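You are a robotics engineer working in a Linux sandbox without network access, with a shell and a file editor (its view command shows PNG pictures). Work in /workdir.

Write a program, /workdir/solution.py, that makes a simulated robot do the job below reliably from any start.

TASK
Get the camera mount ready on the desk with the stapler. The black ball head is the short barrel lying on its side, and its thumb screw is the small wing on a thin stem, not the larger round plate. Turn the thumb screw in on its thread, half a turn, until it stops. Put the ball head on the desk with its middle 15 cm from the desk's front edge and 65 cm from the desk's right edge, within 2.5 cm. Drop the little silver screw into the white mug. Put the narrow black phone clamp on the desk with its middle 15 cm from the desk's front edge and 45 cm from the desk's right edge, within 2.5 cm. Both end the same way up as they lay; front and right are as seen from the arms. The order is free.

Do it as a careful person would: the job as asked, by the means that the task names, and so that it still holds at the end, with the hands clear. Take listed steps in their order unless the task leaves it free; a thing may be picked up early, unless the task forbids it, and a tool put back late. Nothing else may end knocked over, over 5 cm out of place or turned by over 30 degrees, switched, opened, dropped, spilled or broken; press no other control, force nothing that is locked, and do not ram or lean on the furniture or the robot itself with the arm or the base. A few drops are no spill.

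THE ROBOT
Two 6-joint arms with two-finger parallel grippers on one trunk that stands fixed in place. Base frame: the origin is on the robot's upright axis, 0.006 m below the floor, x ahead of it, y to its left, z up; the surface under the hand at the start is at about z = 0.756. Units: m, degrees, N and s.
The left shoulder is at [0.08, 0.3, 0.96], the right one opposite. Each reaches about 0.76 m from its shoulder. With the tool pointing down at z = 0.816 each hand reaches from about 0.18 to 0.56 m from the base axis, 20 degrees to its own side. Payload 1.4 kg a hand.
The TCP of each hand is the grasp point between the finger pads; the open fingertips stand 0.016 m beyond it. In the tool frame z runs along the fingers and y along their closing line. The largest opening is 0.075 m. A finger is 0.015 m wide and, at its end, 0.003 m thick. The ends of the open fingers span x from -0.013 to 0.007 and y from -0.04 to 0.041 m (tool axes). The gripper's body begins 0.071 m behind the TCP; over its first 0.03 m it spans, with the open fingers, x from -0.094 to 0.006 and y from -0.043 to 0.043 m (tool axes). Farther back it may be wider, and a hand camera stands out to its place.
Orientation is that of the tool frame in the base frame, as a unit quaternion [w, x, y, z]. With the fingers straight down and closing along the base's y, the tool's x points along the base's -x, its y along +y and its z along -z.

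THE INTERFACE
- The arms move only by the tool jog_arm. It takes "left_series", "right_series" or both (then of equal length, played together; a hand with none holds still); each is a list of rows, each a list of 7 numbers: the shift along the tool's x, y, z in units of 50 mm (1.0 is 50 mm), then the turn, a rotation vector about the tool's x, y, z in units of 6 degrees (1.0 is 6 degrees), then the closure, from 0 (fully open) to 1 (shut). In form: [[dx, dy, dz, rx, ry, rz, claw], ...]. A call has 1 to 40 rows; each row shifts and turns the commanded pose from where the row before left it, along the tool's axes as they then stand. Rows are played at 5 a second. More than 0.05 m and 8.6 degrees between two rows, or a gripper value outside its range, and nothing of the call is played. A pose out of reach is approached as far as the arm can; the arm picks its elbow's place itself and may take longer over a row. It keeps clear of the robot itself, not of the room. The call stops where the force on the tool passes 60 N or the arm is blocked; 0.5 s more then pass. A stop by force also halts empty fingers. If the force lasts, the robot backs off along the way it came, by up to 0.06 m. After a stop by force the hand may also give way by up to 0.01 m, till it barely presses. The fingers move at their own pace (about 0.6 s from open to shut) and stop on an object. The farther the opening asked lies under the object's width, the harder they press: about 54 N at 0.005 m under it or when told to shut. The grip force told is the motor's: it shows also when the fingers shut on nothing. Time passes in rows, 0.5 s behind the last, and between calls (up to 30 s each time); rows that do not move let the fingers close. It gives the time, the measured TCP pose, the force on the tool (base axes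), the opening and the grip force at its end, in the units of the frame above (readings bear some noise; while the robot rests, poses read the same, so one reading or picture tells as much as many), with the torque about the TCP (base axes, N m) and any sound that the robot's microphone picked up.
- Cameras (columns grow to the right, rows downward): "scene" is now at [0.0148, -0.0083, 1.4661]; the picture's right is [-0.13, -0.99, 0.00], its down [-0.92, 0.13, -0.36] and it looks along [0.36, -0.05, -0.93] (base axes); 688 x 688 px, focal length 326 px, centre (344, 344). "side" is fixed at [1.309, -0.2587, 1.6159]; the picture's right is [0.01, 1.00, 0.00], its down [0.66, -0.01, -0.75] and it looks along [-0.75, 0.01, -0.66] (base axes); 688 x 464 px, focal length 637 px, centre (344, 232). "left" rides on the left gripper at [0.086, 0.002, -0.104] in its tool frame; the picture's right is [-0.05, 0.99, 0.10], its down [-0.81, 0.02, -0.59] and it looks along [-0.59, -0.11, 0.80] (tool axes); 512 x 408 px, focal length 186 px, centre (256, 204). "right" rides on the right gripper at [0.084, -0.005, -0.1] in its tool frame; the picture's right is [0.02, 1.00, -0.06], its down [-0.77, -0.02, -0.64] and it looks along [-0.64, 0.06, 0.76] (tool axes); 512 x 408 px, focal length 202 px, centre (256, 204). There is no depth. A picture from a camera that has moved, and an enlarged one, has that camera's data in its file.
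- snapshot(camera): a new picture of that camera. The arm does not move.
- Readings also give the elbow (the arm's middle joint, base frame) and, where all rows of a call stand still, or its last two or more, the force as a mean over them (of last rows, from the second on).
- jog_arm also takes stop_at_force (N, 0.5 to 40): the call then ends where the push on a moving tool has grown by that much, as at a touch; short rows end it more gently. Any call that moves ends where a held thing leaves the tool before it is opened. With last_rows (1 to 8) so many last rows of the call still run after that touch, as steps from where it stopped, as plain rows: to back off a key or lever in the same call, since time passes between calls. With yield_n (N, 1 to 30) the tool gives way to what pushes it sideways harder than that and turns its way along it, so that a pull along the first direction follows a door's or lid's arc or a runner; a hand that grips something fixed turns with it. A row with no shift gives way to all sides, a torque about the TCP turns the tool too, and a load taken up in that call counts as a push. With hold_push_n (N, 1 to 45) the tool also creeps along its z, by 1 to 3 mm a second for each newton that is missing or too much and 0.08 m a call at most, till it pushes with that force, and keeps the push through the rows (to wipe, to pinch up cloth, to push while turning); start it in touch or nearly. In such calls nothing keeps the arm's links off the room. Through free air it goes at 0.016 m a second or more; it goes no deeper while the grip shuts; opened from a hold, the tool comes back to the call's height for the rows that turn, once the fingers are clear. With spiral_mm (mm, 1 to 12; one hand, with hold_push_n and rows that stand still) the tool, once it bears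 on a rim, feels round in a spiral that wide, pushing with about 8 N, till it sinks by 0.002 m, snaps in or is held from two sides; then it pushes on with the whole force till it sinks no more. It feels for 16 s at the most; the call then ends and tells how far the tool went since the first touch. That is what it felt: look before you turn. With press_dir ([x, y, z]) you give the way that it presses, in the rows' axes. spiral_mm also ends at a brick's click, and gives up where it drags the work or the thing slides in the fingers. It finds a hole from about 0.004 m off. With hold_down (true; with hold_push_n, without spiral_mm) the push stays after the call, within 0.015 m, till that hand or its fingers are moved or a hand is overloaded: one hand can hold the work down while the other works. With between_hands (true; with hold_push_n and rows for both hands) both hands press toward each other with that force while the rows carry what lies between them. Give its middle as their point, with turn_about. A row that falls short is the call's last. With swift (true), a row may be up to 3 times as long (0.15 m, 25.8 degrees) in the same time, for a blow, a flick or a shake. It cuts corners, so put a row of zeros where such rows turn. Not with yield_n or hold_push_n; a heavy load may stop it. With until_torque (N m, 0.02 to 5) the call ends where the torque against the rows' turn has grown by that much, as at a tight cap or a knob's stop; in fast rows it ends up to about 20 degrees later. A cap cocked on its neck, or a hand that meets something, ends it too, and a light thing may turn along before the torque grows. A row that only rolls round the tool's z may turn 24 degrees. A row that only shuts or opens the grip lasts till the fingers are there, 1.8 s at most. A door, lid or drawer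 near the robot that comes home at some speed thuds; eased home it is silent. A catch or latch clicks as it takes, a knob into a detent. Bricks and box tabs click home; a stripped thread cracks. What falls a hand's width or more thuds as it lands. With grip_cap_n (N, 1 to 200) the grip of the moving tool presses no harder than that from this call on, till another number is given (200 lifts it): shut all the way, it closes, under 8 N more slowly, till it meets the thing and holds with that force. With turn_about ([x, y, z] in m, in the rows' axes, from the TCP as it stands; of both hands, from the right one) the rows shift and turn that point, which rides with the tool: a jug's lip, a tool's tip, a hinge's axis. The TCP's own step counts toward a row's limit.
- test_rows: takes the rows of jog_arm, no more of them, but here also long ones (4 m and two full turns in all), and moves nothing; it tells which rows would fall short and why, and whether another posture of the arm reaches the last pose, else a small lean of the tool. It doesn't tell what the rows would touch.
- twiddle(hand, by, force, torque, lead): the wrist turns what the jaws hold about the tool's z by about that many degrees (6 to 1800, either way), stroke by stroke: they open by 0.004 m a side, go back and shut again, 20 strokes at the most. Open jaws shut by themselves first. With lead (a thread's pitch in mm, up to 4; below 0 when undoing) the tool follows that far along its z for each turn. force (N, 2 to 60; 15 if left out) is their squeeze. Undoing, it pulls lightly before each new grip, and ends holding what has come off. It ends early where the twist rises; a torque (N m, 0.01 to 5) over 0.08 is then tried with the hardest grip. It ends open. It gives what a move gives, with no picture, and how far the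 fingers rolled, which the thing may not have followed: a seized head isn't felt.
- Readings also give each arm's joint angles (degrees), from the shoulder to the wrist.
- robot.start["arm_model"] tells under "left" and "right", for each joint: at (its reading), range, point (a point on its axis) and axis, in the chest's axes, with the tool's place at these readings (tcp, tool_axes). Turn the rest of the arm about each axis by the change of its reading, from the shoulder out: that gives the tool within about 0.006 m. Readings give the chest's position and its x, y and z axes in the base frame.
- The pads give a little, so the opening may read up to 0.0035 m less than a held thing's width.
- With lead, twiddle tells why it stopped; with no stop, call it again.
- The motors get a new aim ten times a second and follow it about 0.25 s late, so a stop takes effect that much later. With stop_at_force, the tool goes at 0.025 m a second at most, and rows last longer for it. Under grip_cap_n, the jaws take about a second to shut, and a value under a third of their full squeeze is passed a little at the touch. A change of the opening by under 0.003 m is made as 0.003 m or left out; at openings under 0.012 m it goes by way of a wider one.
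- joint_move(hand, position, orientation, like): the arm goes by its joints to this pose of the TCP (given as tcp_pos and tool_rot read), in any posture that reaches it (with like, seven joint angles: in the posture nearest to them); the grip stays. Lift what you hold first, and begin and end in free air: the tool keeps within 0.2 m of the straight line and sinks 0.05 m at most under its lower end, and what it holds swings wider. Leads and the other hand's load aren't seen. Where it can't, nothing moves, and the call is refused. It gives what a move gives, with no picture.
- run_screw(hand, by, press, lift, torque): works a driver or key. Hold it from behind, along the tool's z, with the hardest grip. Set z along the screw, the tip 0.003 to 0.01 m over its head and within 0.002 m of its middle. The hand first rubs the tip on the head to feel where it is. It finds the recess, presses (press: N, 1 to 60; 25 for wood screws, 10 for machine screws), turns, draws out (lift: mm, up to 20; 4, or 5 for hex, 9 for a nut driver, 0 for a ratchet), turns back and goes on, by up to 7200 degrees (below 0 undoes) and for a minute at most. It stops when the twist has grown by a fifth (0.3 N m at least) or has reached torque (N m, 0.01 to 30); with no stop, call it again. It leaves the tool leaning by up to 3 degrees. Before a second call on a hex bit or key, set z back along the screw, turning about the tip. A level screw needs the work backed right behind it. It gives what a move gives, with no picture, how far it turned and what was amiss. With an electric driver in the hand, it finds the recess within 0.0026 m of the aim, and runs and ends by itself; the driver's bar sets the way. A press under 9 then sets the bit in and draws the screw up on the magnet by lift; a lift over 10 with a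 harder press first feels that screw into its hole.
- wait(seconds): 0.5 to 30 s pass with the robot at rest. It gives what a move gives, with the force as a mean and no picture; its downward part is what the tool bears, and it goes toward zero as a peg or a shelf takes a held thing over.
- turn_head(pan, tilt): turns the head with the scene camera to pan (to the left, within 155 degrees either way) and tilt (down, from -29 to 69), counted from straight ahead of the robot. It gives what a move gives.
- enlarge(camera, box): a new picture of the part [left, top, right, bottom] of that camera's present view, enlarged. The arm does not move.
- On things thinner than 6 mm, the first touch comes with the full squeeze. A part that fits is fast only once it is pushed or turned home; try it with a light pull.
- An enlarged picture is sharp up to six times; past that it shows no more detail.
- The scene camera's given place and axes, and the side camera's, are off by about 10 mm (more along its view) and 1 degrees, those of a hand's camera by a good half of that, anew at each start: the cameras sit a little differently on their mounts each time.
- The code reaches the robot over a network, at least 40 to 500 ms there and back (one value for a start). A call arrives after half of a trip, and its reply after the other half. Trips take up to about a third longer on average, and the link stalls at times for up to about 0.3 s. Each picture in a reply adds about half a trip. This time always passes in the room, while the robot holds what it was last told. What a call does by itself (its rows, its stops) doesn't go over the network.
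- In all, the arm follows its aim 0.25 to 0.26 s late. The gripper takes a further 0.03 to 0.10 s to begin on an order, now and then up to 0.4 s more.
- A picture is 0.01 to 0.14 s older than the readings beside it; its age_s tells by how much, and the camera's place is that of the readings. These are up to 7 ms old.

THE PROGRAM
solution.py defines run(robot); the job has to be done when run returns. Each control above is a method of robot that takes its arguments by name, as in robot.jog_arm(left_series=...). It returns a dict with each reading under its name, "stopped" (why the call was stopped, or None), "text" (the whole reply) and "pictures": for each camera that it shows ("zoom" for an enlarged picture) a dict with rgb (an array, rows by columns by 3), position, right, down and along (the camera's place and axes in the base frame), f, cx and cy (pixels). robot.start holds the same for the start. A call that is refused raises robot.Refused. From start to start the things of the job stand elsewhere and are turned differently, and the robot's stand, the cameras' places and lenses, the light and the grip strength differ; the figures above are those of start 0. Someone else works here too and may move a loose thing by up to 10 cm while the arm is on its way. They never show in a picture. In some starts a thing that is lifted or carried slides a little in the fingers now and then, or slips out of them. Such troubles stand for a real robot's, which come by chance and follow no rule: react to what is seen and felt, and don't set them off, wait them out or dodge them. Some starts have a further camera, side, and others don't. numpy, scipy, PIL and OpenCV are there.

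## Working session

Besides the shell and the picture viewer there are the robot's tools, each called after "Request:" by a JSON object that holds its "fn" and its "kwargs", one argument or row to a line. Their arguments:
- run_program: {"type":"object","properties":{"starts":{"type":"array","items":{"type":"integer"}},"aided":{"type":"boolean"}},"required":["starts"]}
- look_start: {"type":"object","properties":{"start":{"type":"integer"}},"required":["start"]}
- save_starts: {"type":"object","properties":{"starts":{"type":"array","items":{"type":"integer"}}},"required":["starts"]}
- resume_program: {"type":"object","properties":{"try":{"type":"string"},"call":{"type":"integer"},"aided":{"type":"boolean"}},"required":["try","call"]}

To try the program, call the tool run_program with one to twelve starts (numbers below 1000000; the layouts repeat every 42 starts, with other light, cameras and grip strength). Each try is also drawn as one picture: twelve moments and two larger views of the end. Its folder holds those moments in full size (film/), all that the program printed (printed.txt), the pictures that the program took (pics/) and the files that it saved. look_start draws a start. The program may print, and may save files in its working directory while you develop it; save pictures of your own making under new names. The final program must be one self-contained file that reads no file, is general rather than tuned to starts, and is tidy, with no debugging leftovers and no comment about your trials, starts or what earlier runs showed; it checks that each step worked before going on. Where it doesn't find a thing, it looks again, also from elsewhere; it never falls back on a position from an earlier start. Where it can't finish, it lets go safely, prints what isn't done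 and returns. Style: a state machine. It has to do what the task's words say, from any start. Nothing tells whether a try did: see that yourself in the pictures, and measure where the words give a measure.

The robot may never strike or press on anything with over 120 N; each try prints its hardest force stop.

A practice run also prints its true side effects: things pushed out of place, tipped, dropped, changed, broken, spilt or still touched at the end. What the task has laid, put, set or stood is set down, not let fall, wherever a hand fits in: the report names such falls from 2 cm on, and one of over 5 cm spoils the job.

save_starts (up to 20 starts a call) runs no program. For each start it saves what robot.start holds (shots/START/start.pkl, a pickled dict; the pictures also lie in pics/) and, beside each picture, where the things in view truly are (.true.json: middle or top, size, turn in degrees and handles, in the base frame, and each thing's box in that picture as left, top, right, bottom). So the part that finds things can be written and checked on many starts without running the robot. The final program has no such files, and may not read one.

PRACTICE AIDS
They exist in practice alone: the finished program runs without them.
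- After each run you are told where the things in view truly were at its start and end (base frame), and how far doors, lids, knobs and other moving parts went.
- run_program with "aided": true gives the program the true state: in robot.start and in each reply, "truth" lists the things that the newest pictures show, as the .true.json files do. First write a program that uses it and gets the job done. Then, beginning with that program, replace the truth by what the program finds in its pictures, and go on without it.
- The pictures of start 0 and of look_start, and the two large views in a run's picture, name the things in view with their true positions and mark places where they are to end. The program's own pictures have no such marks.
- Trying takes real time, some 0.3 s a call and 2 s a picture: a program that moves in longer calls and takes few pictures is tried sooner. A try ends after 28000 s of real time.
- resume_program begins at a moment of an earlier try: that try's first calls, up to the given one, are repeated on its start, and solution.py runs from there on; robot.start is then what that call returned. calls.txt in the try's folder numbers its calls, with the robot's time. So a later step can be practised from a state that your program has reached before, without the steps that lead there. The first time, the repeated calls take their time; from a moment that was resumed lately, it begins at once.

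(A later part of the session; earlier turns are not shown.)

```bash
cd /workdir && cat src/30_pictures.py src/40_kinematics.py
```

```text
# --------------------------------------------------------------------------- pictures

def camera_pose(picture):
    axes = np.stack([picture[k] for k in ("right", "down", "along")], 1)
    return pose(picture["position"], Rotation.from_matrix(axes).as_matrix())


class View:
    """A grey picture with its pinhole camera; T takes camera axes to the base frame."""

    def __init__(self, grey, f, centre, T):
        self.grey, self.f, self.centre, self.T = grey, float(f), np.array(centre, float), T
        self.smooth = cv2.GaussianBlur(grey, (0, 0), 0.9)
        self.size = np.array(grey.shape[::-1])
        self.eye = T[:3, 3]
        self.hidden = np.zeros(grey.shape, bool)

    @classmethod
    def of(cls, picture, T):
        grey = np.asarray(picture["rgb"], np.float32).mean(2)
        return cls(grey, picture["f"], (picture["cx"] - 0.5, picture["cy"] - 0.5), T)

    def hide(self, parts, grow):
        self.hidden |= silhouette(self, parts, grow)
        return self

    def from_above(self, frame, xs, ys, pixel):
        """The picture redrawn as a plan of a rectangle in a level frame, x upward and y to the left."""
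        x, y, height = apply(inverse(frame), self.eye)
        T = pose(self.eye, frame[:3, :3] @ np.array([[0, -1, 0], [-1, 0, 0], [0, 0, -1]]))
        u, v = np.meshgrid(np.arange(xs[1], xs[0], -pixel), np.arange(ys[1], ys[0], -pixel), indexing="ij")
        source = self.project(apply(frame, np.stack([u, v, 0 * u], -1))).astype(np.float32)
        shrink = pixel * self.f / np.linalg.norm([x - np.mean(xs), y - np.mean(ys), height])
        grey = cv2.GaussianBlur(self.grey, (0, 0), max(0.3, 0.4 * shrink))
        plan = View(cv2.remap(grey, source, None, cv2.INTER_LINEAR, borderMode=cv2.BORDER_REPLICATE),
                    height / pixel, ((ys[1] - y) / pixel, (xs[1] - x) / pixel), T)
        plan.hidden = cv2.remap(self.hidden.astype(np.uint8), source, None, cv2.INTER_NEAREST, borderValue=1) > 0
        return plan

    def ridges(self, width):
        """The same view, showing only how much light lines of up to this many pixels stand out."""
        view = View(cv2.morphologyEx(self.smooth, cv2.MORPH_TOPHAT, disc(width)), self.f, self.centre, self.T)
        view.hidden = self.hidden
        return view

    def pixels_per_metre(self, point):
        return self.f / max(float(self.depth(point)), 0.02)

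    def depth(self, points):
        return (np.asarray(points, float) - self.eye) @ self.T[:3, 2]

    def project(self, points):
        p = (np.asarray(points, float) - self.eye) @ self.T[:3, :3]
        return self.centre + self.f * p[..., :2] / np.maximum(p[..., 2:], 0.005)

    def rays(self, pixels):
        p = (np.asarray(pixels, float) - self.centre) / self.f
        return unit(np.concatenate([p, np.ones_like(p[..., :1])], -1) @ self.T[:3, :3].T)

    def on_plane(self, pixels, z):
        d = self.rays(pixels)
        return self.eye + d * (z - self.eye[2]) / np.minimum(d[..., 2:], -1e-3)

    def shows(self, pixels, margin=0):
        inside = np.all((pixels >= margin) & (pixels <= self.size - 1 - margin), -1)
        at = np.clip(np.round(pixels), 0, self.size - 1).astype(int)
        return inside & ~self.hidden[at[..., 1], at[..., 0]]


def disc(width):
    return cv2.getStructuringElement(cv2.MORPH_ELLIPSE, (int(width) | 1,) * 2)


def sample(image, pixels):
    """Interpolated values of an image at an array of pixel places."""
    return ndimage.map_coordinates(image, [pixels[..., 1], pixels[..., 0]], order=1, mode="nearest")


def silhouette(view, parts, grow=0):
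    """Mask of convex parts as the view would show them."""
    mask = np.zeros(view.grey.shape, np.uint8)
    for part in parts:
        corners = np.clip(view.project(part), -20000, 20000)
        cv2.fillConvexPoly(mask, cv2.convexHull(np.round(corners * 8).astype(np.int32)), 1, shift=3)
    if grow and mask.any():
        return cv2.distanceTransform(1 - mask, cv2.DIST_L2, 3) <= grow
    return mask > 0


def outline(corners, spacing):
    """Points on the common outline of convex parts, each as (corner, next corner, share), with outward normals."""
    hulls, first = [], 0
    for px in corners:
        i = cv2.convexHull(px.astype(np.float32), returnPoints=False)[:, 0]
        j = np.roll(i, -1)
        edge = px[j] - px[i]
        normal = unit(edge[:, ::-1] * [1, -1])
        normal *= np.sign(np.sum(normal * (px[i] - px[i].mean(0))))
        hulls.append((i + first, j + first, px[i], edge, normal))
        first += len(px)
    found = []
    for k, (i, j, start, edge, normal) in enumerate(hulls):
        length = np.linalg.norm(edge, axis=1)
        ends = np.cumsum(length)
        along = np.arange(spacing / 2, ends[-1], max(spacing, ends[-1] / 600))
        e = np.searchsorted(ends, along)
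        share = 1 - (ends[e] - along) / length[e]
        points = start[e] + share[:, None] * edge[e]
        free = np.ones(len(e), bool)
        for m, other in enumerate(hulls):
            if m != k:
                free &= (points @ other[4].T - np.sum(other[2] * other[4], 1)).max(1) > 1.0
        found.append((i[e][free], j[e][free], share[free], normal[e][free]))
    return [np.concatenate(column) for column in zip(*found)]


def match_outlines(view, shapes, reach, grain, polarity, contrast):
    """Slides each shape's outline over the picture, up to reach pixels; gives the best scores and their shifts."""
    blurred = cv2.GaussianBlur(view.grey, (0, 0), grain) * (2.5 * grain / contrast)
    slopes = np.stack(np.gradient(blurred)[::-1] + (view.hidden,), -1).astype(np.float32)
    slopes[[0, -1], :, 2] = slopes[:, [0, -1], 2] = 1
    across, down = (np.arange(-r, r + grain / 2, grain) for r in np.broadcast_to(reach, 2))
    scores, shifts = [], []
    for parts in shapes:
        corners = [view.project(part) for part in parts]
        i, j, share, normals = outline(corners, 2.5 * grain)
        flat = np.vstack(corners)
        points = flat[i] + share[:, None] * (flat[j] - flat[i]) + 0.5
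        found = slopes[np.clip(down[:, None, None] + points[:, 1], 0, view.size[1] - 1).astype(int),
                       np.clip(across[:, None] + points[:, 0], 0, view.size[0] - 1).astype(int)]
        slope = found[..., 0] * normals[:, 0] + found[..., 1] * normals[:, 1]
        askew = np.abs(found[..., 0] * normals[:, 1] - found[..., 1] * normals[:, 0])
        merit = np.tanh((slope * polarity if polarity else np.abs(slope)) - 0.5 * askew)
        score = np.where(found[..., 2] > 0, 0.2, merit).mean(2)
        row, column = np.unravel_index(score.argmax(), score.shape)
        scores.append(score[row, column])
        shifts.append((across[column], down[row]))
    return np.array(scores), np.array(shifts)


def find_edges(grey, points, normals, reach, polarity):
    """Offset along each normal to the nearest clear edge (dark inside for polarity 1, any for 0), and its strength."""
    steps = np.arange(-math.ceil(reach) - 2, math.ceil(reach) + 3.0)
    profile = sample(grey, points[:, None] + steps[:, None] * normals[:, None])
    slope = profile[:, 2:] - profile[:, :-2]
    slope = slope * polarity if polarity else np.abs(slope)
    steps = steps[1:-1]
    peak = (slope[:, 1:-1] >= slope[:, :-2]) & (slope[:, 1:-1] >= slope[:, 2:])
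    merit = peak * slope[:, 1:-1] * np.exp(-0.5 * (steps[1:-1] / reach) ** 2)
    best, rows = merit.argmax(1) + 1, np.arange(len(points))
    a, b, c = slope[rows, best - 1], slope[rows, best], slope[rows, best + 1]
    fine = np.clip(0.5 * (a - c) / np.minimum(a - 2 * b + c, -1e-6), -0.5, 0.5)
    return steps[best] + fine, np.where(merit.max(1) > 0, b, 0)


Fit = namedtuple("Fit", "values quality covariance")


def fit_outline(view, build, start, spread, reach, polarity=1, contrast=6.0, prior=None):
    """Moves the values of build(values) -> convex parts until their outline lies on the picture's edges.

    spread (standard deviations, or a covariance) tells how far the values may lie from prior (or start);
    reach is in pixels. The quality is the share of the visible outline that ends on an edge.
    """
    values = np.array(start, float)
    root = np.diag(spread) if np.ndim(spread) == 1 else np.linalg.cholesky(spread)
    prior = values.copy() if prior is None else np.array(prior, float)
    for width in np.concatenate([np.geomspace(max(reach, 3), 3, 7), [3, 3, 3]]):
        corners = [view.project(part) for part in build(values)]
        i, j, share, normals = outline(corners, 3.0)
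        flat = np.vstack(corners)
        points = flat[i] + share[:, None] * (flat[j] - flat[i])
        seen = view.shows(points, 3)
        if seen.sum() < 12:
            return Fit(values, 0.0, root @ root.T)
        i, j, share, normals, points = i[seen], j[seen], share[seen, None], normals[seen], points[seen]
        offset, strength = find_edges(view.smooth, points, normals, width, polarity)
        J = np.empty((len(points), len(values)))
        for k, step in enumerate(root.T * 1e-3):
            move = (view.project(np.vstack(build(values + step))) - flat) / 1e-3
            J[:, k] = np.sum((move[i] + share * (move[j] - move[i])) * normals, 1)
        trust = np.clip(strength / contrast - 0.5, 0, 1) / (2.0 + width / 3) ** 2
        change = np.zeros(len(values))
        for _ in range(4):
            weight = trust / (1 + ((offset - J @ change) / (width / 3)) ** 2)
            H = J.T @ (J * weight[:, None]) + np.eye(len(values))
            change = np.linalg.solve(H, J.T @ (weight * offset) + np.linalg.solve(root, prior - values))
        values = values + root @ change
    on_edge = (np.abs(offset - J @ change) < 1.8) & (strength > contrast)
    return Fit(values, float(on_edge.mean()), root @ np.linalg.solve(H, root.T))


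# --------------------------------------------------------------------------- reach and clearance

DOWN = np.diag([-1.0, 1.0, -1.0])
Posture = namedtuple("Posture", "slack wrist knuckle elbow")


def tool_rotation(turn, tilt=0.0):
    """The tool facing this way on the desk, with its fingertips tilted ahead from straight down."""
    return rot("z", turn) @ rot("y", -tilt) @ DOWN


class Linkage:
    """Closed-form inverse kinematics of one arm, from the robot's own arm model."""

    def __init__(self, model, chest):
        point, at = np.array(model["point"]) + chest, np.array(model["at"])
        axes, tcp = np.array(model["tool_axes"]), np.array(model["tcp"]) + chest
        wrist = point[6] + axes[2] * ((point[5] - point[6]) @ axes[2])
        upper, fore = point[3] - point[1], point[4] - point[3]
        self.base = np.array([point[0, 0], point[0, 1], point[1, 2]])
        self.offset = np.linalg.norm(point[1] - self.base)
        self.upper, self.fore = np.linalg.norm(upper), np.linalg.norm(fore)
        self.neck = np.linalg.norm(wrist - point[4])
        self.wrist_in_tool = axes @ (wrist - tcp)
        self.crook = at[3] - math.degrees(math.acos(unit(upper) @ unit(fore)))
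        self.limits = np.array(model["range"])[[1, 3, 4, 5, 6]]
        self.joints = [(k, point[k], np.array(axis), at[k]) for k, axis in enumerate(model["axis"]) if any(axis)]

    def jacobian(self, angles, tcp):
        """How the TCP shifts and the tool turns, in base axes, with each joint."""
        T, columns = np.eye(4), []
        for k, point, axis, at in self.joints:
            direction = T[:3, :3] @ axis
            columns.append([*np.cross(direction, tcp - apply(T, point)), *direction])
            T = T @ nudge([*point, *axis * math.radians(angles[k] - at)]) @ pose(-point)
        return np.array(columns).T

    def solve(self, poses):
        """Postures for tool poses; slack is the least room left to a limit (m of reach; a degree counts as 2.5 mm)."""
        x, y, z, p = (poses[:, :3, k] for k in range(4))
        wrist = p + poses[:, :3, :3] @ self.wrist_in_tool
        out = unit((wrist - self.base) * [1, 1, 0])
        pitch = np.arctan2(np.sum(z * out, 1), -z[:, 2])
        lean = np.arcsin(np.clip(np.sum(z * np.cross(UP, out), 1), -1, 1))
        sin, cos = np.sin(pitch)[:, None], np.cos(pitch)[:, None]
        unrolled = -cos * out - sin * UP
        roll = np.arctan2(-np.sum(y * unrolled, 1), np.sum(x * unrolled, 1))
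        knuckle = wrist - self.neck * (sin * out - cos * UP)
        r, h = np.sum((knuckle - self.base) * out, 1) - self.offset, knuckle[:, 2] - self.base[2]
        span = np.hypot(r, h)
        bend = np.arccos(np.clip((span ** 2 - self.upper ** 2 - self.fore ** 2) / (2 * self.upper * self.fore), -1, 1))
        lift = np.arctan2(r, h) - np.arctan2(self.fore * np.sin(bend), self.upper + self.fore * np.cos(bend))
        elbow = self.base + out * (self.offset + self.upper * np.sin(lift))[:, None]
        elbow[:, 2] += self.upper * np.cos(lift)
        joints = np.degrees(np.stack([lift, bend, np.pi - pitch - lift - bend, np.pi / 2 + lean, roll], 1))
        joints += [0, self.crook, -self.crook, 0, 0]
        room = np.minimum(joints - self.limits[:, 0], self.limits[:, 1] - joints) - [0, 0, 0, 10, 0]
        return Posture(np.minimum(0.0025 * room.min(1), self.upper + self.fore - span), wrist, knuckle, elbow)

    def polar(self, T):
        """A tool pose as swing and reach about the shoulder, height, turn against the swing, tilt and lean."""
        out = T[:3, 3] - self.base
        turn, tilt, lean = Rotation.from_matrix(T[:3, :3] @ DOWN).as_euler("ZYX", degrees=True)
        return np.array([heading(out), np.hypot(*out[:2]), T[2, 3], wrap(turn - heading(out)), -tilt, lean])

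    def from_polar(self, rows):
        swing, reach, height, turn, tilt, lean = np.reshape(rows, (-1, 6)).T
        poses = np.tile(np.eye(4), (len(swing), 1, 1))
        poses[:, :3, :3] = Rotation.from_euler("ZYX", np.c_[swing + turn, -tilt, lean], degrees=True).as_matrix() @ DOWN
        poses[:, :2, 3] = self.base[:2] + reach[:, None] * np.c_[np.cos(np.radians(swing)), np.sin(np.radians(swing))]
        poses[:, 2, 3] = height
        return poses


class Block:
    """An upright obstacle: a rectangle with rounded corners, solid up to a height."""

    def __init__(self, centre, turn, half, top, radius=0.0):
        self.centre, self.axes = np.array(centre[:2], float), rot("z", turn)[:2, :2]
        self.half, self.top, self.radius = np.array(half, float), top, radius

    @classmethod
    def around(cls, points):
        centre, size, turn = cv2.minAreaRect(points[:, :2].astype(np.float32) * 1000)
        return cls(np.array(centre) / 1000, turn, np.array(size) / 2000, points[:, 2].max())

    def beside(self, points):
        q = np.abs((points[..., :2] - self.centre) @ self.axes) - self.half
        a, b = q[..., 0], q[..., 1]
        return np.hypot(np.maximum(a, 0), np.maximum(b, 0)) + np.minimum(np.maximum(a, b), 0) - self.radius

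    def distance(self, points):
        a, b = self.beside(points), points[..., 2] - self.top
        return np.hypot(np.maximum(a, 0), np.maximum(b, 0)) + np.minimum(np.maximum(a, b), 0)


def carried(poses, spheres):
    """Spheres that ride with each of the poses, as an array (pose, sphere, x y z radius)."""
    centres = np.einsum("nij,kj->nki", poses[:, :3, :3], spheres[:, :3]) + poses[:, None, :3, 3]
    return np.concatenate([centres, np.broadcast_to(spheres[:, 3:], (len(poses), len(spheres), 1))], 2)


def room_around(spheres, blocks, floor=-1.0):
    """For each pose, the least distance of its spheres from the blocks and from a level floor, up to 6 cm."""
    room = np.minimum((spheres[..., 2] - spheres[..., 3]).min(1) - floor, 0.06)
    middle = spheres[..., :3].mean(1)
    extent = np.linalg.norm(spheres[0, :, :3] - middle[0], axis=1).max() + 0.04
    for block in blocks:
        near = block.distance(middle) < extent + room
        if near.any():
            room[near] = np.minimum(room[near], (block.distance(spheres[near]) - spheres[near, :, 3]).min(1))
    return room
```

```bash
cd /workdir && cat src/50_finding.py src/60_robot.py
```

```text
# --------------------------------------------------------------------------- finding the desk and the things

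Desk = namedtuple("Desk", "frame depth width")  # frame: origin in the front right corner, x to the back, y to the left


def masked_mean(values, valid, axis):
    return (values * valid).sum(axis) / (valid.sum(axis) + 0.1 * valid.shape[axis])


def seam_map(plan):
    """How much each place of a plan looks like a thin dark line on a light top, from 0 to 1."""
    light = np.median(plan.grey[~plan.hidden])
    groove = cv2.morphologyEx(plan.grey, cv2.MORPH_BLACKHAT, disc(5)) / light
    return np.clip(groove / 0.1 - 0.3, 0, 1) * ~plan.hidden * (cv2.blur(plan.grey, (9, 9)) > 0.6 * light)


def step_profile(plan, axis, part):
    """How clearly a straight step in brightness crosses a part of the plan, for each row (axis 0) or column."""
    window = (31, 1) if axis == 0 else (1, 31)
    slope = np.abs(np.gradient(cv2.blur(np.log(plan.grey + 10), window), axis=axis))
    valid = cv2.blur(plan.hidden.astype(np.float32), window) == 0
    profile = masked_mean(np.minimum(slope / 0.015, 1)[part], valid[part], 1 - axis)
    return profile - ndimage.median_filter(profile, 21)


def find_desk(view, height):
    """The desk, from its front and right edges and from its seams to the desks behind it and to its left."""
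    plan = view.from_above(pose((0, 0, height)), (0.0, 1.2), (-0.9, 0.9), 0.003)
    seams = seam_map(plan)
    points = plan.on_plane(np.argwhere(seams > 0)[:, ::-1], height)
    turns, distances = np.arange(-60, 60, 0.15), np.arange(0.45, 1.1, 0.002)
    votes = np.array([np.histogram(points @ rot("z", turn)[:, 0], distances, weights=seams[seams > 0])[0]
                      for turn in turns])
    votes = ndimage.gaussian_filter1d(votes, 1.0) - ndimage.gaussian_filter1d(votes, 6.0)
    k, m = np.unravel_index(votes.argmax(), votes.shape)
    back = pose((0, 0, height), rot("z", turns[k])) @ pose((distances[m] + 0.001, 0, 0))

    pixel, beyond, side = 0.002, 0.4, 1.1
    plan = view.from_above(back, (-0.75, beyond), (-side, side), pixel)
    seams, row = seam_map(plan), round(beyond / pixel)
    on_desks = np.s_[:row + round(0.5 / pixel)]
    along = ndimage.uniform_filter1d(seams[row - 3:row + 4].max(0), 30)
    right = step_profile(plan, 1, on_desks) + np.roll(along, 15) - np.roll(along, -15)
    left = masked_mean(seams[on_desks], ~plan.hidden[on_desks], 0)
    front = step_profile(plan, 0, np.s_[:, round(0.3 / pixel):round(1.8 / pixel)])
    scale = np.arange(0.9, 1.1, 0.001)[:, None]
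    columns = np.arange(round((side + 0.25) / pixel), round(2 * side / pixel) - 20)
    widths, depths = (np.round(size * scale / pixel).astype(int) for size in (DESK_WIDTH, DESK_DEPTH))
    left = ndimage.maximum_filter1d(left, 3)[columns - widths]
    score = right[columns] + left + front[row + depths]
    k, m = np.unravel_index(score.argmax(), score.shape)
    if votes.max() < 15 or score[k, m] < 0.6:
        return None
    depth = depths[k, 0] * pixel
    return Desk(back @ pose((-depth, side - columns[m] * pixel, 0)), depth, widths[k, 0] * pixel)


class Thing:
    """A thing of the job as it lies on the desk; bend is the angle of the ball head's camera plate."""

    LIFT = {"ball head": BARREL_RADIUS, "screw": 0.0052, "clamp": 0.0, "mug": 0.0}

    def __init__(self, name, floor, x, y, turn, scale=1.0, bend=0.0):
        self.name, self.floor, self.turn, self.scale, self.bend = name, floor, turn, scale, bend
        self.at = np.array([x, y, floor + scale * self.LIFT[name]])
        self.pose = pose(self.at, rot("z", turn))
        shape = ball_head(bend) if name == "ball head" else {"screw": SCREW, "clamp": CLAMP, "mug": MUG}[name]
        self.shape = [part * scale for part in shape]
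        self.parts = [apply(self.pose, part) for part in self.shape]

    def put(self, at, turn):
        return Thing(self.name, self.floor, at[0], at[1], turn, self.scale, self.bend)

    def blocks(self):
        blocks = [Block.around(part) for part in self.parts]
        if self.name == "mug":
            blocks[0] = Block(self.at, 0, (0, 0), blocks[0].top, MUG_RADIUS * self.scale)
        return blocks


def dark_mask(view, width):
    """Where the picture is much darker than the top around it, for patches of up to this many pixels."""
    around = cv2.morphologyEx(view.smooth, cv2.MORPH_CLOSE, np.ones((int(width) | 1,) * 2, np.uint8))
    return (view.smooth < 0.55 * around) & ~view.hidden


def fit_lying(view, guesses, reach, grain, polarity, contrast, spread):
    """Slides the guesses over the picture by up to reach (m) and refines the best; gives the thing and its quality."""
    first = guesses[0]
    per_metre = view.pixels_per_metre(first.at)
    grain = max(grain * per_metre, 0.8)
    scores, shifts = match_outlines(view, [g.parts for g in guesses], reach * per_metre, grain, polarity, contrast)
    found = []
    for k in np.argsort(-scores)[:4]:
        x, y, _ = view.on_plane(view.project(first.at) + shifts[k], first.at[2])
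        start = [x, y, guesses[k].turn, first.scale, guesses[k].bend][:len(spread)]
        fit = fit_outline(view, lambda values: Thing(first.name, first.floor, *values).parts, start, spread,
                          2.5 * grain, polarity, contrast / 6)
        found.append((fit.quality + scores[k] / 2, Thing(first.name, first.floor, *fit.values), fit.quality))
    return max(found, key=lambda entry: entry[0])[1:]


def recognise_dark(view, name, at):
    """The ball head or the clamp near a point of the desk, and how well it explains the dark patch there."""
    turns, bends = (range(0, 360, 12), (0, 35, 70, 105)) if name == "ball head" else (range(0, 180, 8), (0,))
    guesses = [Thing(name, at[2], at[0], at[1], turn, bend=bend) for turn in turns for bend in bends]
    spread = [0.01, 0.01, 15, 0.02, 30][:5 if name == "ball head" else 4]
    thing, quality = fit_lying(view, guesses, 0.04, 0.002, 1, 0.3 * np.median(view.grey), spread)
    per_metre = view.pixels_per_metre(at)
    dark, shape = dark_mask(view, 0.08 * per_metre), silhouette(view, thing.parts)
    near, shown = silhouette(view, thing.parts, 0.012 * per_metre), shape & ~view.hidden
    overlap = (dark & shown).sum() / (((dark & near) | shown).sum() + 0.03 * shape.sum() + 1)
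    return thing, quality * overlap


def edge_directions(image):
    """Strength of the edges in an image, and their direction as the cosine and sine of twice its angle."""
    down, across = np.gradient(image)
    twice = 2 * np.arctan2(down, across)
    return np.hypot(down, across)[..., None], np.dstack([np.cos(twice), np.sin(twice)])


def match_glitter(view, shapes, reach):
    """Slides each shape of a shiny thing over the picture, up to reach pixels; gives the best scores and shifts.

    A shape scores where sharp edges follow its parts' outlines, with sharp detail inside it and none beside it.
    """
    middle = np.vstack(shapes[0]).mean(0)
    shrink = view.pixels_per_metre(middle) / 2500
    half = int(reach / shrink) + 30
    to_source = np.c_[np.eye(2) * shrink, view.project(middle) - half * shrink]
    layers = (cv2.GaussianBlur(np.log(view.grey + 10), (0, 0), max(0.8, 0.8 * shrink)), np.float32(view.hidden))
    shade, hidden = (cv2.warpAffine(layer, to_source, (2 * half + 1,) * 2, borderMode=cv2.BORDER_REPLICATE,
                                    flags=cv2.INTER_CUBIC | cv2.WARP_INVERSE_MAP) for layer in layers)
    strength, direction = edge_directions(shade - cv2.GaussianBlur(shade, (0, 0), 2.0))
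    strength = np.tanh(np.maximum(strength - 1.5 * np.median(strength), 0) / 0.012) * (hidden < 0.5)[..., None]
    detail = np.float32(np.dstack([strength, strength * direction]))
    stencil = View(np.zeros((61, 61), np.float32), view.f / shrink,
                   (view.centre - view.project(middle)) / shrink + 30, view.T)
    scores, shifts = [], []
    for parts in shapes:
        inside, beside = silhouette(stencil, parts), silhouette(stencil, parts, 7) & ~silhouette(stencil, parts, 2)
        drawing = np.float32(inside)
        drawing += 0.5 * silhouette(stencil, [min(parts, key=lambda part: np.linalg.norm(part.mean(0) - view.eye))])
        weight, wanted = edge_directions(cv2.GaussianBlur(drawing, (0, 0), 1.2))
        pattern = np.dstack([0.5 * inside / inside.sum() - 0.5 * beside / beside.sum(), wanted * weight / weight.sum()])
        _, best, _, where = cv2.minMaxLoc(cv2.matchTemplate(detail, np.float32(pattern), cv2.TM_CCORR))
        scores.append(best)
        shifts.append((np.array(where) + 30 - half) * shrink)
    return np.array(scores), np.array(shifts)


def recognise_screw(view, at):
    """The little screw near a point of the desk, and how well its shape matches there."""
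    guesses = [Thing("screw", at[2], at[0], at[1], turn) for turn in range(0, 360, 10)]
    scores, shifts = match_glitter(view, [guess.parts for guess in guesses], 0.012 * view.pixels_per_metre(at))
    k = scores.argmax()
    return guesses[k].put(view.on_plane(view.project(guesses[k].at) + shifts[k], guesses[k].at[2]), 10 * k), scores[k]


def mug_rim(floor, x, y, scale):
    return [MUG_RIM * scale + (x, y, floor)]


def spot_mug(plan, floor):
    """Where a plan shows the light ring of a mug's rim most clearly, and at what size."""
    middle = plan.on_plane(plan.size / 2, floor + MUG_HEIGHT)
    scales = (0.9, 0.95, 1.0, 1.05, 1.1)
    rims = [mug_rim(floor, *middle[:2], scale) for scale in scales]
    scores, shifts = match_outlines(plan.ridges(7), rims, plan.size / 2, 1.3, -1, 0.04 * np.median(plan.grey))
    k = scores.argmax()
    centre = rims[k][0].mean(0)
    return Thing("mug", floor, *plan.on_plane(plan.project(centre) + shifts[k], centre[2])[:2], 0, scales[k])


def recognise_mug(view, guess):
    """The mug from its rim and its handle, and how much of the rim the picture shows."""
    per_metre = view.pixels_per_metre(guess.at + MUG_HEIGHT * UP)
    fit = fit_outline(view.ridges(0.006 * per_metre), lambda values: mug_rim(guess.floor, *values),
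                      [*guess.at[:2], guess.scale], [0.01, 0.01, 0.06], 0.005 * per_metre, -1, 1.5)
    x, y, scale = fit.values
    ridges, turns = view.ridges(0.018 * per_metre), np.arange(0, 360, 4)
    rim = mug_rim(guess.floor, x, y, scale)
    light = np.where(silhouette(view, rim, 2), 0, np.sqrt(ridges.smooth.clip(0)))
    arcs = np.array([apply(pose((x, y, guess.floor), rot("z", turn)), MUG_HANDLE * scale) for turn in turns])
    evidence = ndimage.gaussian_filter1d(sample(light, view.project(arcs)).mean(1), 1, mode="wrap")
    return Thing("mug", guess.floor, x, y, turns[evidence.argmax()], scale), fit.quality


def patches(plan, mask, floor, smallest):
    """The connected patches of a mask that cover at least this area, as points on the desk, largest first."""
    count, labels = cv2.connectedComponents(mask.astype(np.uint8))
    area = np.bincount(labels.ravel(), minlength=count) / plan.pixels_per_metre(floor * UP) ** 2
    return [plan.on_plane(np.argwhere(labels == k)[:, ::-1], floor)
            for k in np.argsort(-area) if k and area[k] >= smallest]


def roughness(plan):
    """Local contrast of a plan: low on the bare desk and in soft shadows, high at the edges of things."""
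    shade = np.log(plan.grey + 10)
    fine = cv2.GaussianBlur(shade, (0, 0), 0.8) - cv2.GaussianBlur(shade, (0, 0), 3.0)
    return np.sqrt(cv2.GaussianBlur(fine * fine, (0, 0), 2.0))


def busy_patches(plan):
    """Mask of the places where something larger than a screw stands on the desk."""
    rough = roughness(plan)
    busy = (rough > max(0.022, 4 * np.median(rough[~plan.hidden]))) & ~plan.hidden
    solid = ndimage.binary_fill_holes(cv2.morphologyEx(busy.astype(np.uint8), cv2.MORPH_CLOSE, disc(9)))
    solid &= ~plan.hidden
    cores = cv2.erode(solid.astype(np.uint8), disc(17))
    return cv2.erode(ndimage.binary_dilation(cores, iterations=20, mask=solid).astype(np.uint8), disc(7))


def find_clutter(plan, floor):
    """Blocks around whatever else stands on the desk."""
    return [Block.around(points + CLUTTER_HEIGHT * UP) for points in patches(plan, busy_patches(plan), floor, 4e-4)]


def spot_specks(plan, floor, count):
    """Points of the desk where something small stands out on all sides, clearest first."""
    shade = cv2.GaussianBlur(np.log(plan.grey + 10), (0, 0), 0.7)
    bars = [np.ones((1, 13)), np.ones((13, 1)), np.eye(9), np.eye(9)[::-1]]
    stands_out = sum(np.min([cv2.morphologyEx(shade, way, bar.astype(np.uint8)) for bar in bars], 0)
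                     for way in (cv2.MORPH_BLACKHAT, cv2.MORPH_TOPHAT))
    free = ~plan.hidden & (cv2.dilate(busy_patches(plan), disc(5)) == 0)
    stands_out = cv2.GaussianBlur(stands_out * free, (0, 0), 2.0)
    clear = stands_out > 1.5 * np.median(stands_out[free]) + 0.01
    peaks = np.argwhere((stands_out == ndimage.maximum_filter(stands_out, 11)) & clear)
    peaks = peaks[np.argsort(-stands_out[tuple(peaks.T)])[:count]]
    return plan.on_plane(peaks[:, ::-1], floor + 0.004) - 0.004 * UP


# --------------------------------------------------------------------------- cameras and arms

class Trouble(Exception):
    """A step did not work out."""


class Rig:
    """The robot, its latest readings and its two arms."""

    def __init__(self, robot):
        self.robot, self.readings = robot, dict(robot.start)
        self.lenses = {name: View.of(picture, np.eye(4)) for name, picture in robot.start["pictures"].items()}
        self.left, self.right = self.arms = Arm(self, "left"), Arm(self, "right")

    def call(self, control, **arguments):
        try:
            reply = getattr(self.robot, control)(**arguments)
        except self.robot.Refused as refusal:
            raise Trouble(f"{control} was refused: {refusal}") from refusal
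        self.readings.update(reply)
        return reply

    def picture(self, camera, T=None, points=None):
        """A new picture; given points and the camera's pose T, it is enlarged to them."""
        if points is None:
            return self.call("snapshot", camera=camera)["pictures"][camera]
        lens = self.lenses[camera]
        pixels = lens.project(apply(inverse(T), points))
        span = lens.size * np.clip((np.ptp(pixels, axis=0) / lens.size).max(), 1 / 6, 0.9)
        corner = np.clip((pixels.min(0) + pixels.max(0) - span) / 2, 0, lens.size - span)
        return self.call("enlarge", camera=camera, box=[int(v) for v in (*corner, *corner + span)])["pictures"]["zoom"]


class Head:
    """The scene camera, whose mount is measured against the robot's own shoulder plate."""

    def __init__(self, rig):
        self.rig, self.mount, self.T = rig, np.eye(4), np.eye(4)

    def turn(self, pan, tilt):
        self.rig.call("turn_head", pan=float(pan), tilt=float(tilt))
        picture = self.rig.picture("scene")
        self.T = camera_pose(picture) @ self.mount
        return picture

    def calibrate(self, tilt):
        picture = self.turn(0, tilt)
        given = camera_pose(picture)
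        fit = fit_outline(View.of(picture, np.eye(4)), lambda six: [apply(inverse(given @ nudge(six)), SHOULDER_PLATE)],
                          np.zeros(6), [0.01, 0.01, 0.015, 0.017, 0.017, 0.017], 22, contrast=10)
        if fit.quality < 0.5:
            raise Trouble("the scene camera does not show the shoulder plate")
        self.mount = nudge(fit.values)
        self.T = given @ self.mount

    def view(self, points=None):
        view = View.of(self.rig.picture("scene", self.T, points), self.T)
        return view.hide([SHOULDER_PLATE] + self.rig.left.parts() + self.rig.right.parts(), 3)


class Arm:
    """One arm. Its readings are off by a bias that changes with posture; its own camera measures that bias."""

    BIAS_SPREAD = np.array([0.007, 0.007, 0.007, 0.05, 0.05, 0.04])
    FRICTION_LEAD = np.radians([0.13, 0.4, 0.2, 0.2, 0.18, 0.15])

    def __init__(self, rig, name):
        self.rig, self.name, self.side = rig, name, 1 if name == "left" else -1
        self.linkage = Linkage(rig.readings["arm_model"][name], np.array(rig.readings["chest position"]))
        self.aim = self.sighted_from = self.reading
        self.camera = inverse(self.reading) @ camera_pose(rig.readings["pictures"][name])
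        self.opening = self.width
        self.bias, self.doubt = np.zeros(6), np.diag(self.BIAS_SPREAD ** 2)

    def read(self, what):
        return np.array(self.rig.readings[f"{self.name}_{what}"], float)

    @property
    def reading(self):
        return pose(self.read("tcp_pos"), Rotation.from_quat(np.roll(self.read("tool_rot"), -1)).as_matrix())

    @property
    def pose(self):
        return twisted(self.reading, self.bias)

    @property
    def width(self):
        return float(self.read("gripper_width"))

    def slack(self, poses):
        return self.linkage.solve(twisted(poses, -self.bias)).slack

    def parts(self):
        """Convex parts that cover the arm as it stands."""
        posture, base = self.linkage.solve(self.reading[None]), self.linkage.base
        chain = [base - 0.09 * UP, base, posture.elbow[0], posture.elbow[0] + 0.06 * UP, posture.knuckle[0],
                 posture.wrist[0], apply(self.pose, (-0.044, 0, -0.11))]
        joint = lathe(2, 0, [(-0.047, 0.02), (-0.02, 0.047), (0.02, 0.047), (0.047, 0.02)], 8)
        housing = self.camera[:3, 3] - 0.015 * self.camera[:3, 2]
        stalk = [cube(housing, 0.02), np.vstack([cube(housing, 0.011), cube(housing * [0, 1, 1], 0.011)])]
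        links = [np.vstack([a + joint, b + joint]) for a, b in zip(chain, chain[1:])]
        return links + moved(self.pose, hand_parts(self.width) + stalk)

    # moving

    def play(self, aims, **options):
        """Leads the commanded pose through these poses, one a row."""
        for first in range(0, len(aims), 40):
            way = [self.aim, *aims[first:first + 40]]
            rows = [[*apply(inverse(a), b[:3, 3]) / 0.05, *np.degrees(turn_between(a, b)) / 6,
                     np.clip(1 - self.opening / FULL_OPENING, 0, 1)] for a, b in zip(way, way[1:])]
            reply = self.rig.call("jog_arm", **{f"{self.name}_series": np.array(rows).tolist()}, **options)
            self.aim = way[-1]
            if reply["stopped"]:
                passed = np.concatenate([line(a, b, 0.001, 0.4) for a, b in zip(way, way[1:])])
                self.aim = passed[np.linalg.norm((passed - self.reading) * [0.1, 0.1, 0.1, 1], axis=(1, 2)).argmin()]
                raise Trouble(reply["stopped"].split(";")[0])
            if "out of reach" in reply["text"]:
                self.aim = self.reading

    def follow(self, knots, step):
        """Goes by the polar knots of a route."""
        poses = []
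        for a, b in zip(knots, knots[1:]):
            swing, reach, height, turn, tilt, lean = b - a
            length = np.linalg.norm([math.radians(swing) * max(a[1], b[1]), reach, height])
            count = math.ceil(max(length / step, (abs(swing + turn) + math.hypot(tilt, lean)) / 6, 1))
            poses.extend(self.linkage.from_polar(np.linspace(a, b, count + 1)[1:]))
        aims = twisted(poses, -self.bias)
        self.play(np.concatenate([line(self.aim, aims[0], 0.045, 8), aims[1:]]))

    def move(self, goal, step=0.012):
        self.play(line(self.aim, twisted(goal, -self.bias), step))

    def settle(self, goal, tolerance=0.0012, tries=7):
        """Closes in on a pose, leading each joint through its friction; gives the distance that is left."""
        target, weights = twisted(goal, -self.bias), np.array([1, 1, 1, 0.12, 0.12, 0.12])[:, None]
        for _ in range(tries):
            error, lead = twist(self.reading, target), twist(self.reading, self.aim)
            if np.linalg.norm(error * [1, 1, 1, 0.04, 0.04, 0.04]) < tolerance:
                break
            if np.linalg.norm(lead[:3]) > 0.017 and lead[:3] @ error[:3] > 0:
                break
            J = self.linkage.jacobian(self.read("joint angles"), self.reading[:3, 3])
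            K = J * weights
            need, has = np.linalg.solve(K.T @ K + 1e-4 * np.eye(6), K.T @ (np.c_[error, lead] * weights)).T
            way = np.sign(need) * (np.abs(need) * np.linalg.norm(K, axis=0) > 0.0005)
            lead += J @ (way * np.maximum(self.FRICTION_LEAD - way * has, 0))
            self.play(line(self.aim, twisted(target, lead), 0.006, 4))
        return gap(self.reading, target)[0]

    def touch_down(self, limit, step=0.004):
        """Lowers the hand until it, or what it holds, rests on something; then it barely presses."""
        for _ in range(math.ceil(limit / step) + 4):
            before = self.reading[2, 3]
            self.play(line(self.aim, shifted(self.aim, -step * UP), 0.0041))
            lag = self.reading[2, 3] - self.aim[2, 3]
            if before - self.reading[2, 3] < 0.4 * step and (self.read("wrist_force")[2] > 5 or lag > 0.018):
                self.play([shifted(self.aim, max(lag - 0.003, 0) * UP)])
                return
        raise Trouble("the hand did not meet the desk")

    def grip(self, opening, **options):
        self.opening = opening
        self.play([self.aim] * 2, **options)
        return self.width

    # seeing

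    def calibrate_camera(self):
        """Measures how the camera sits on the hand, from the fingers that it shows."""
        given, six, spread = self.camera, np.zeros(6), [0.005, 0.005, 0.005, 0.01, 0.01, 0.01]
        for opening in (FULL_OPENING, 0.025):
            shape = fingers(self.grip(opening))
            view = View.of(self.rig.picture(self.name, given, box((-0.03, 0.03), (-0.08, 0.08), (-0.03, 0.03))), given)
            fit = fit_outline(view, lambda values: moved(given @ inverse(given @ nudge(values)), shape), six, spread, 30)
            if fit.quality < 0.4:
                raise Trouble(f"the {self.name} camera does not show the fingers")
            six, spread = fit.values, fit.covariance
        self.camera = given @ nudge(six)

    def view(self, points=None):
        T = self.pose @ self.camera
        view = View.of(self.rig.picture(self.name, T, points), T)
        return view.hide(moved(self.pose, hand_parts(self.width)), 2 + 0.01 * view.f)

    def explain(self, view, point, shift):
        """The likeliest bias under which a point would show shifted by so many pixels, and its covariance."""
        distance, angle = gap(self.sighted_from, self.reading)
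        self.sighted_from = self.reading
        kept = math.exp(-(0.1 + distance / 0.4 + angle / 120) ** 2)
        self.doubt = kept * self.doubt + (1 - kept) * np.diag(self.BIAS_SPREAD ** 2)
        J = np.array([view.project(self.as_seen(self.bias + step, [point])[0]) - view.project(point)
                      for step in 1e-5 * np.eye(6)]).T / 1e-5
        noise = np.eye(2) * (0.0007 * view.pixels_per_metre(point)) ** 2
        gain = self.doubt @ J.T @ np.linalg.inv(J @ self.doubt @ J.T + noise)
        return self.bias + gain @ shift, self.doubt - gain @ J @ self.doubt

    def as_seen(self, bias, parts):
        """Where parts would seem to be in this arm's views if its bias were another."""
        reading = self.reading
        return moved(twisted(reading, self.bias) @ inverse(twisted(reading, bias)), parts)

    def adopt(self, bias, doubt, good):
        if not good or np.linalg.norm(bias[:3]) > 0.03 or np.linalg.norm(bias[3:]) > 0.2:
            raise Trouble("the thing is not where it was")
        self.bias, self.doubt = bias, doubt

    def sight_outline(self, view, parts, polarity, contrast):
        """Corrects the bias by the outline of a thing whose place is known."""
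        middle = np.vstack(parts).mean(0)
        per_metre = view.pixels_per_metre(middle)
        _, shifts = match_outlines(view, [parts], 0.03 * per_metre, 0.0012 * per_metre, polarity, contrast)
        start, _ = self.explain(view, middle, shifts[0])
        fit = fit_outline(view, lambda bias: self.as_seen(bias, parts), start, self.doubt, 0.004 * per_metre,
                          polarity, contrast / 6, prior=self.bias)
        self.adopt(fit.values, fit.covariance, fit.quality > 0.55)

    def sight(self, thing):
        """Looks at a thing from close by and corrects the bias by it."""
        if thing.name == "screw":
            view = self.view(cube(thing.at, 0.025))
            turned = [thing.put(thing.at, turn).parts for turn in range(0, 360, 15)]
            scores, shifts = match_glitter(view, turned, 0.024 * view.pixels_per_metre(thing.at))
            self.adopt(*self.explain(view, thing.at, shifts[scores.argmax()]), scores.max() > 0.35)
        elif thing.name == "mug":
            rim = mug_rim(thing.floor, *thing.at[:2], thing.scale)
            view = self.view(cube(rim[0].mean(0), 0.05))
            ridges = view.ridges(0.007 * view.pixels_per_metre(rim[0].mean(0)))
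            self.sight_outline(ridges, rim, -1, 0.05 * np.median(view.grey))
        else:
            view = self.view(cube(thing.at + 0.005 * UP, 0.045))
            self.sight_outline(view, thing.parts, 1, 0.3 * np.median(view.grey))
```

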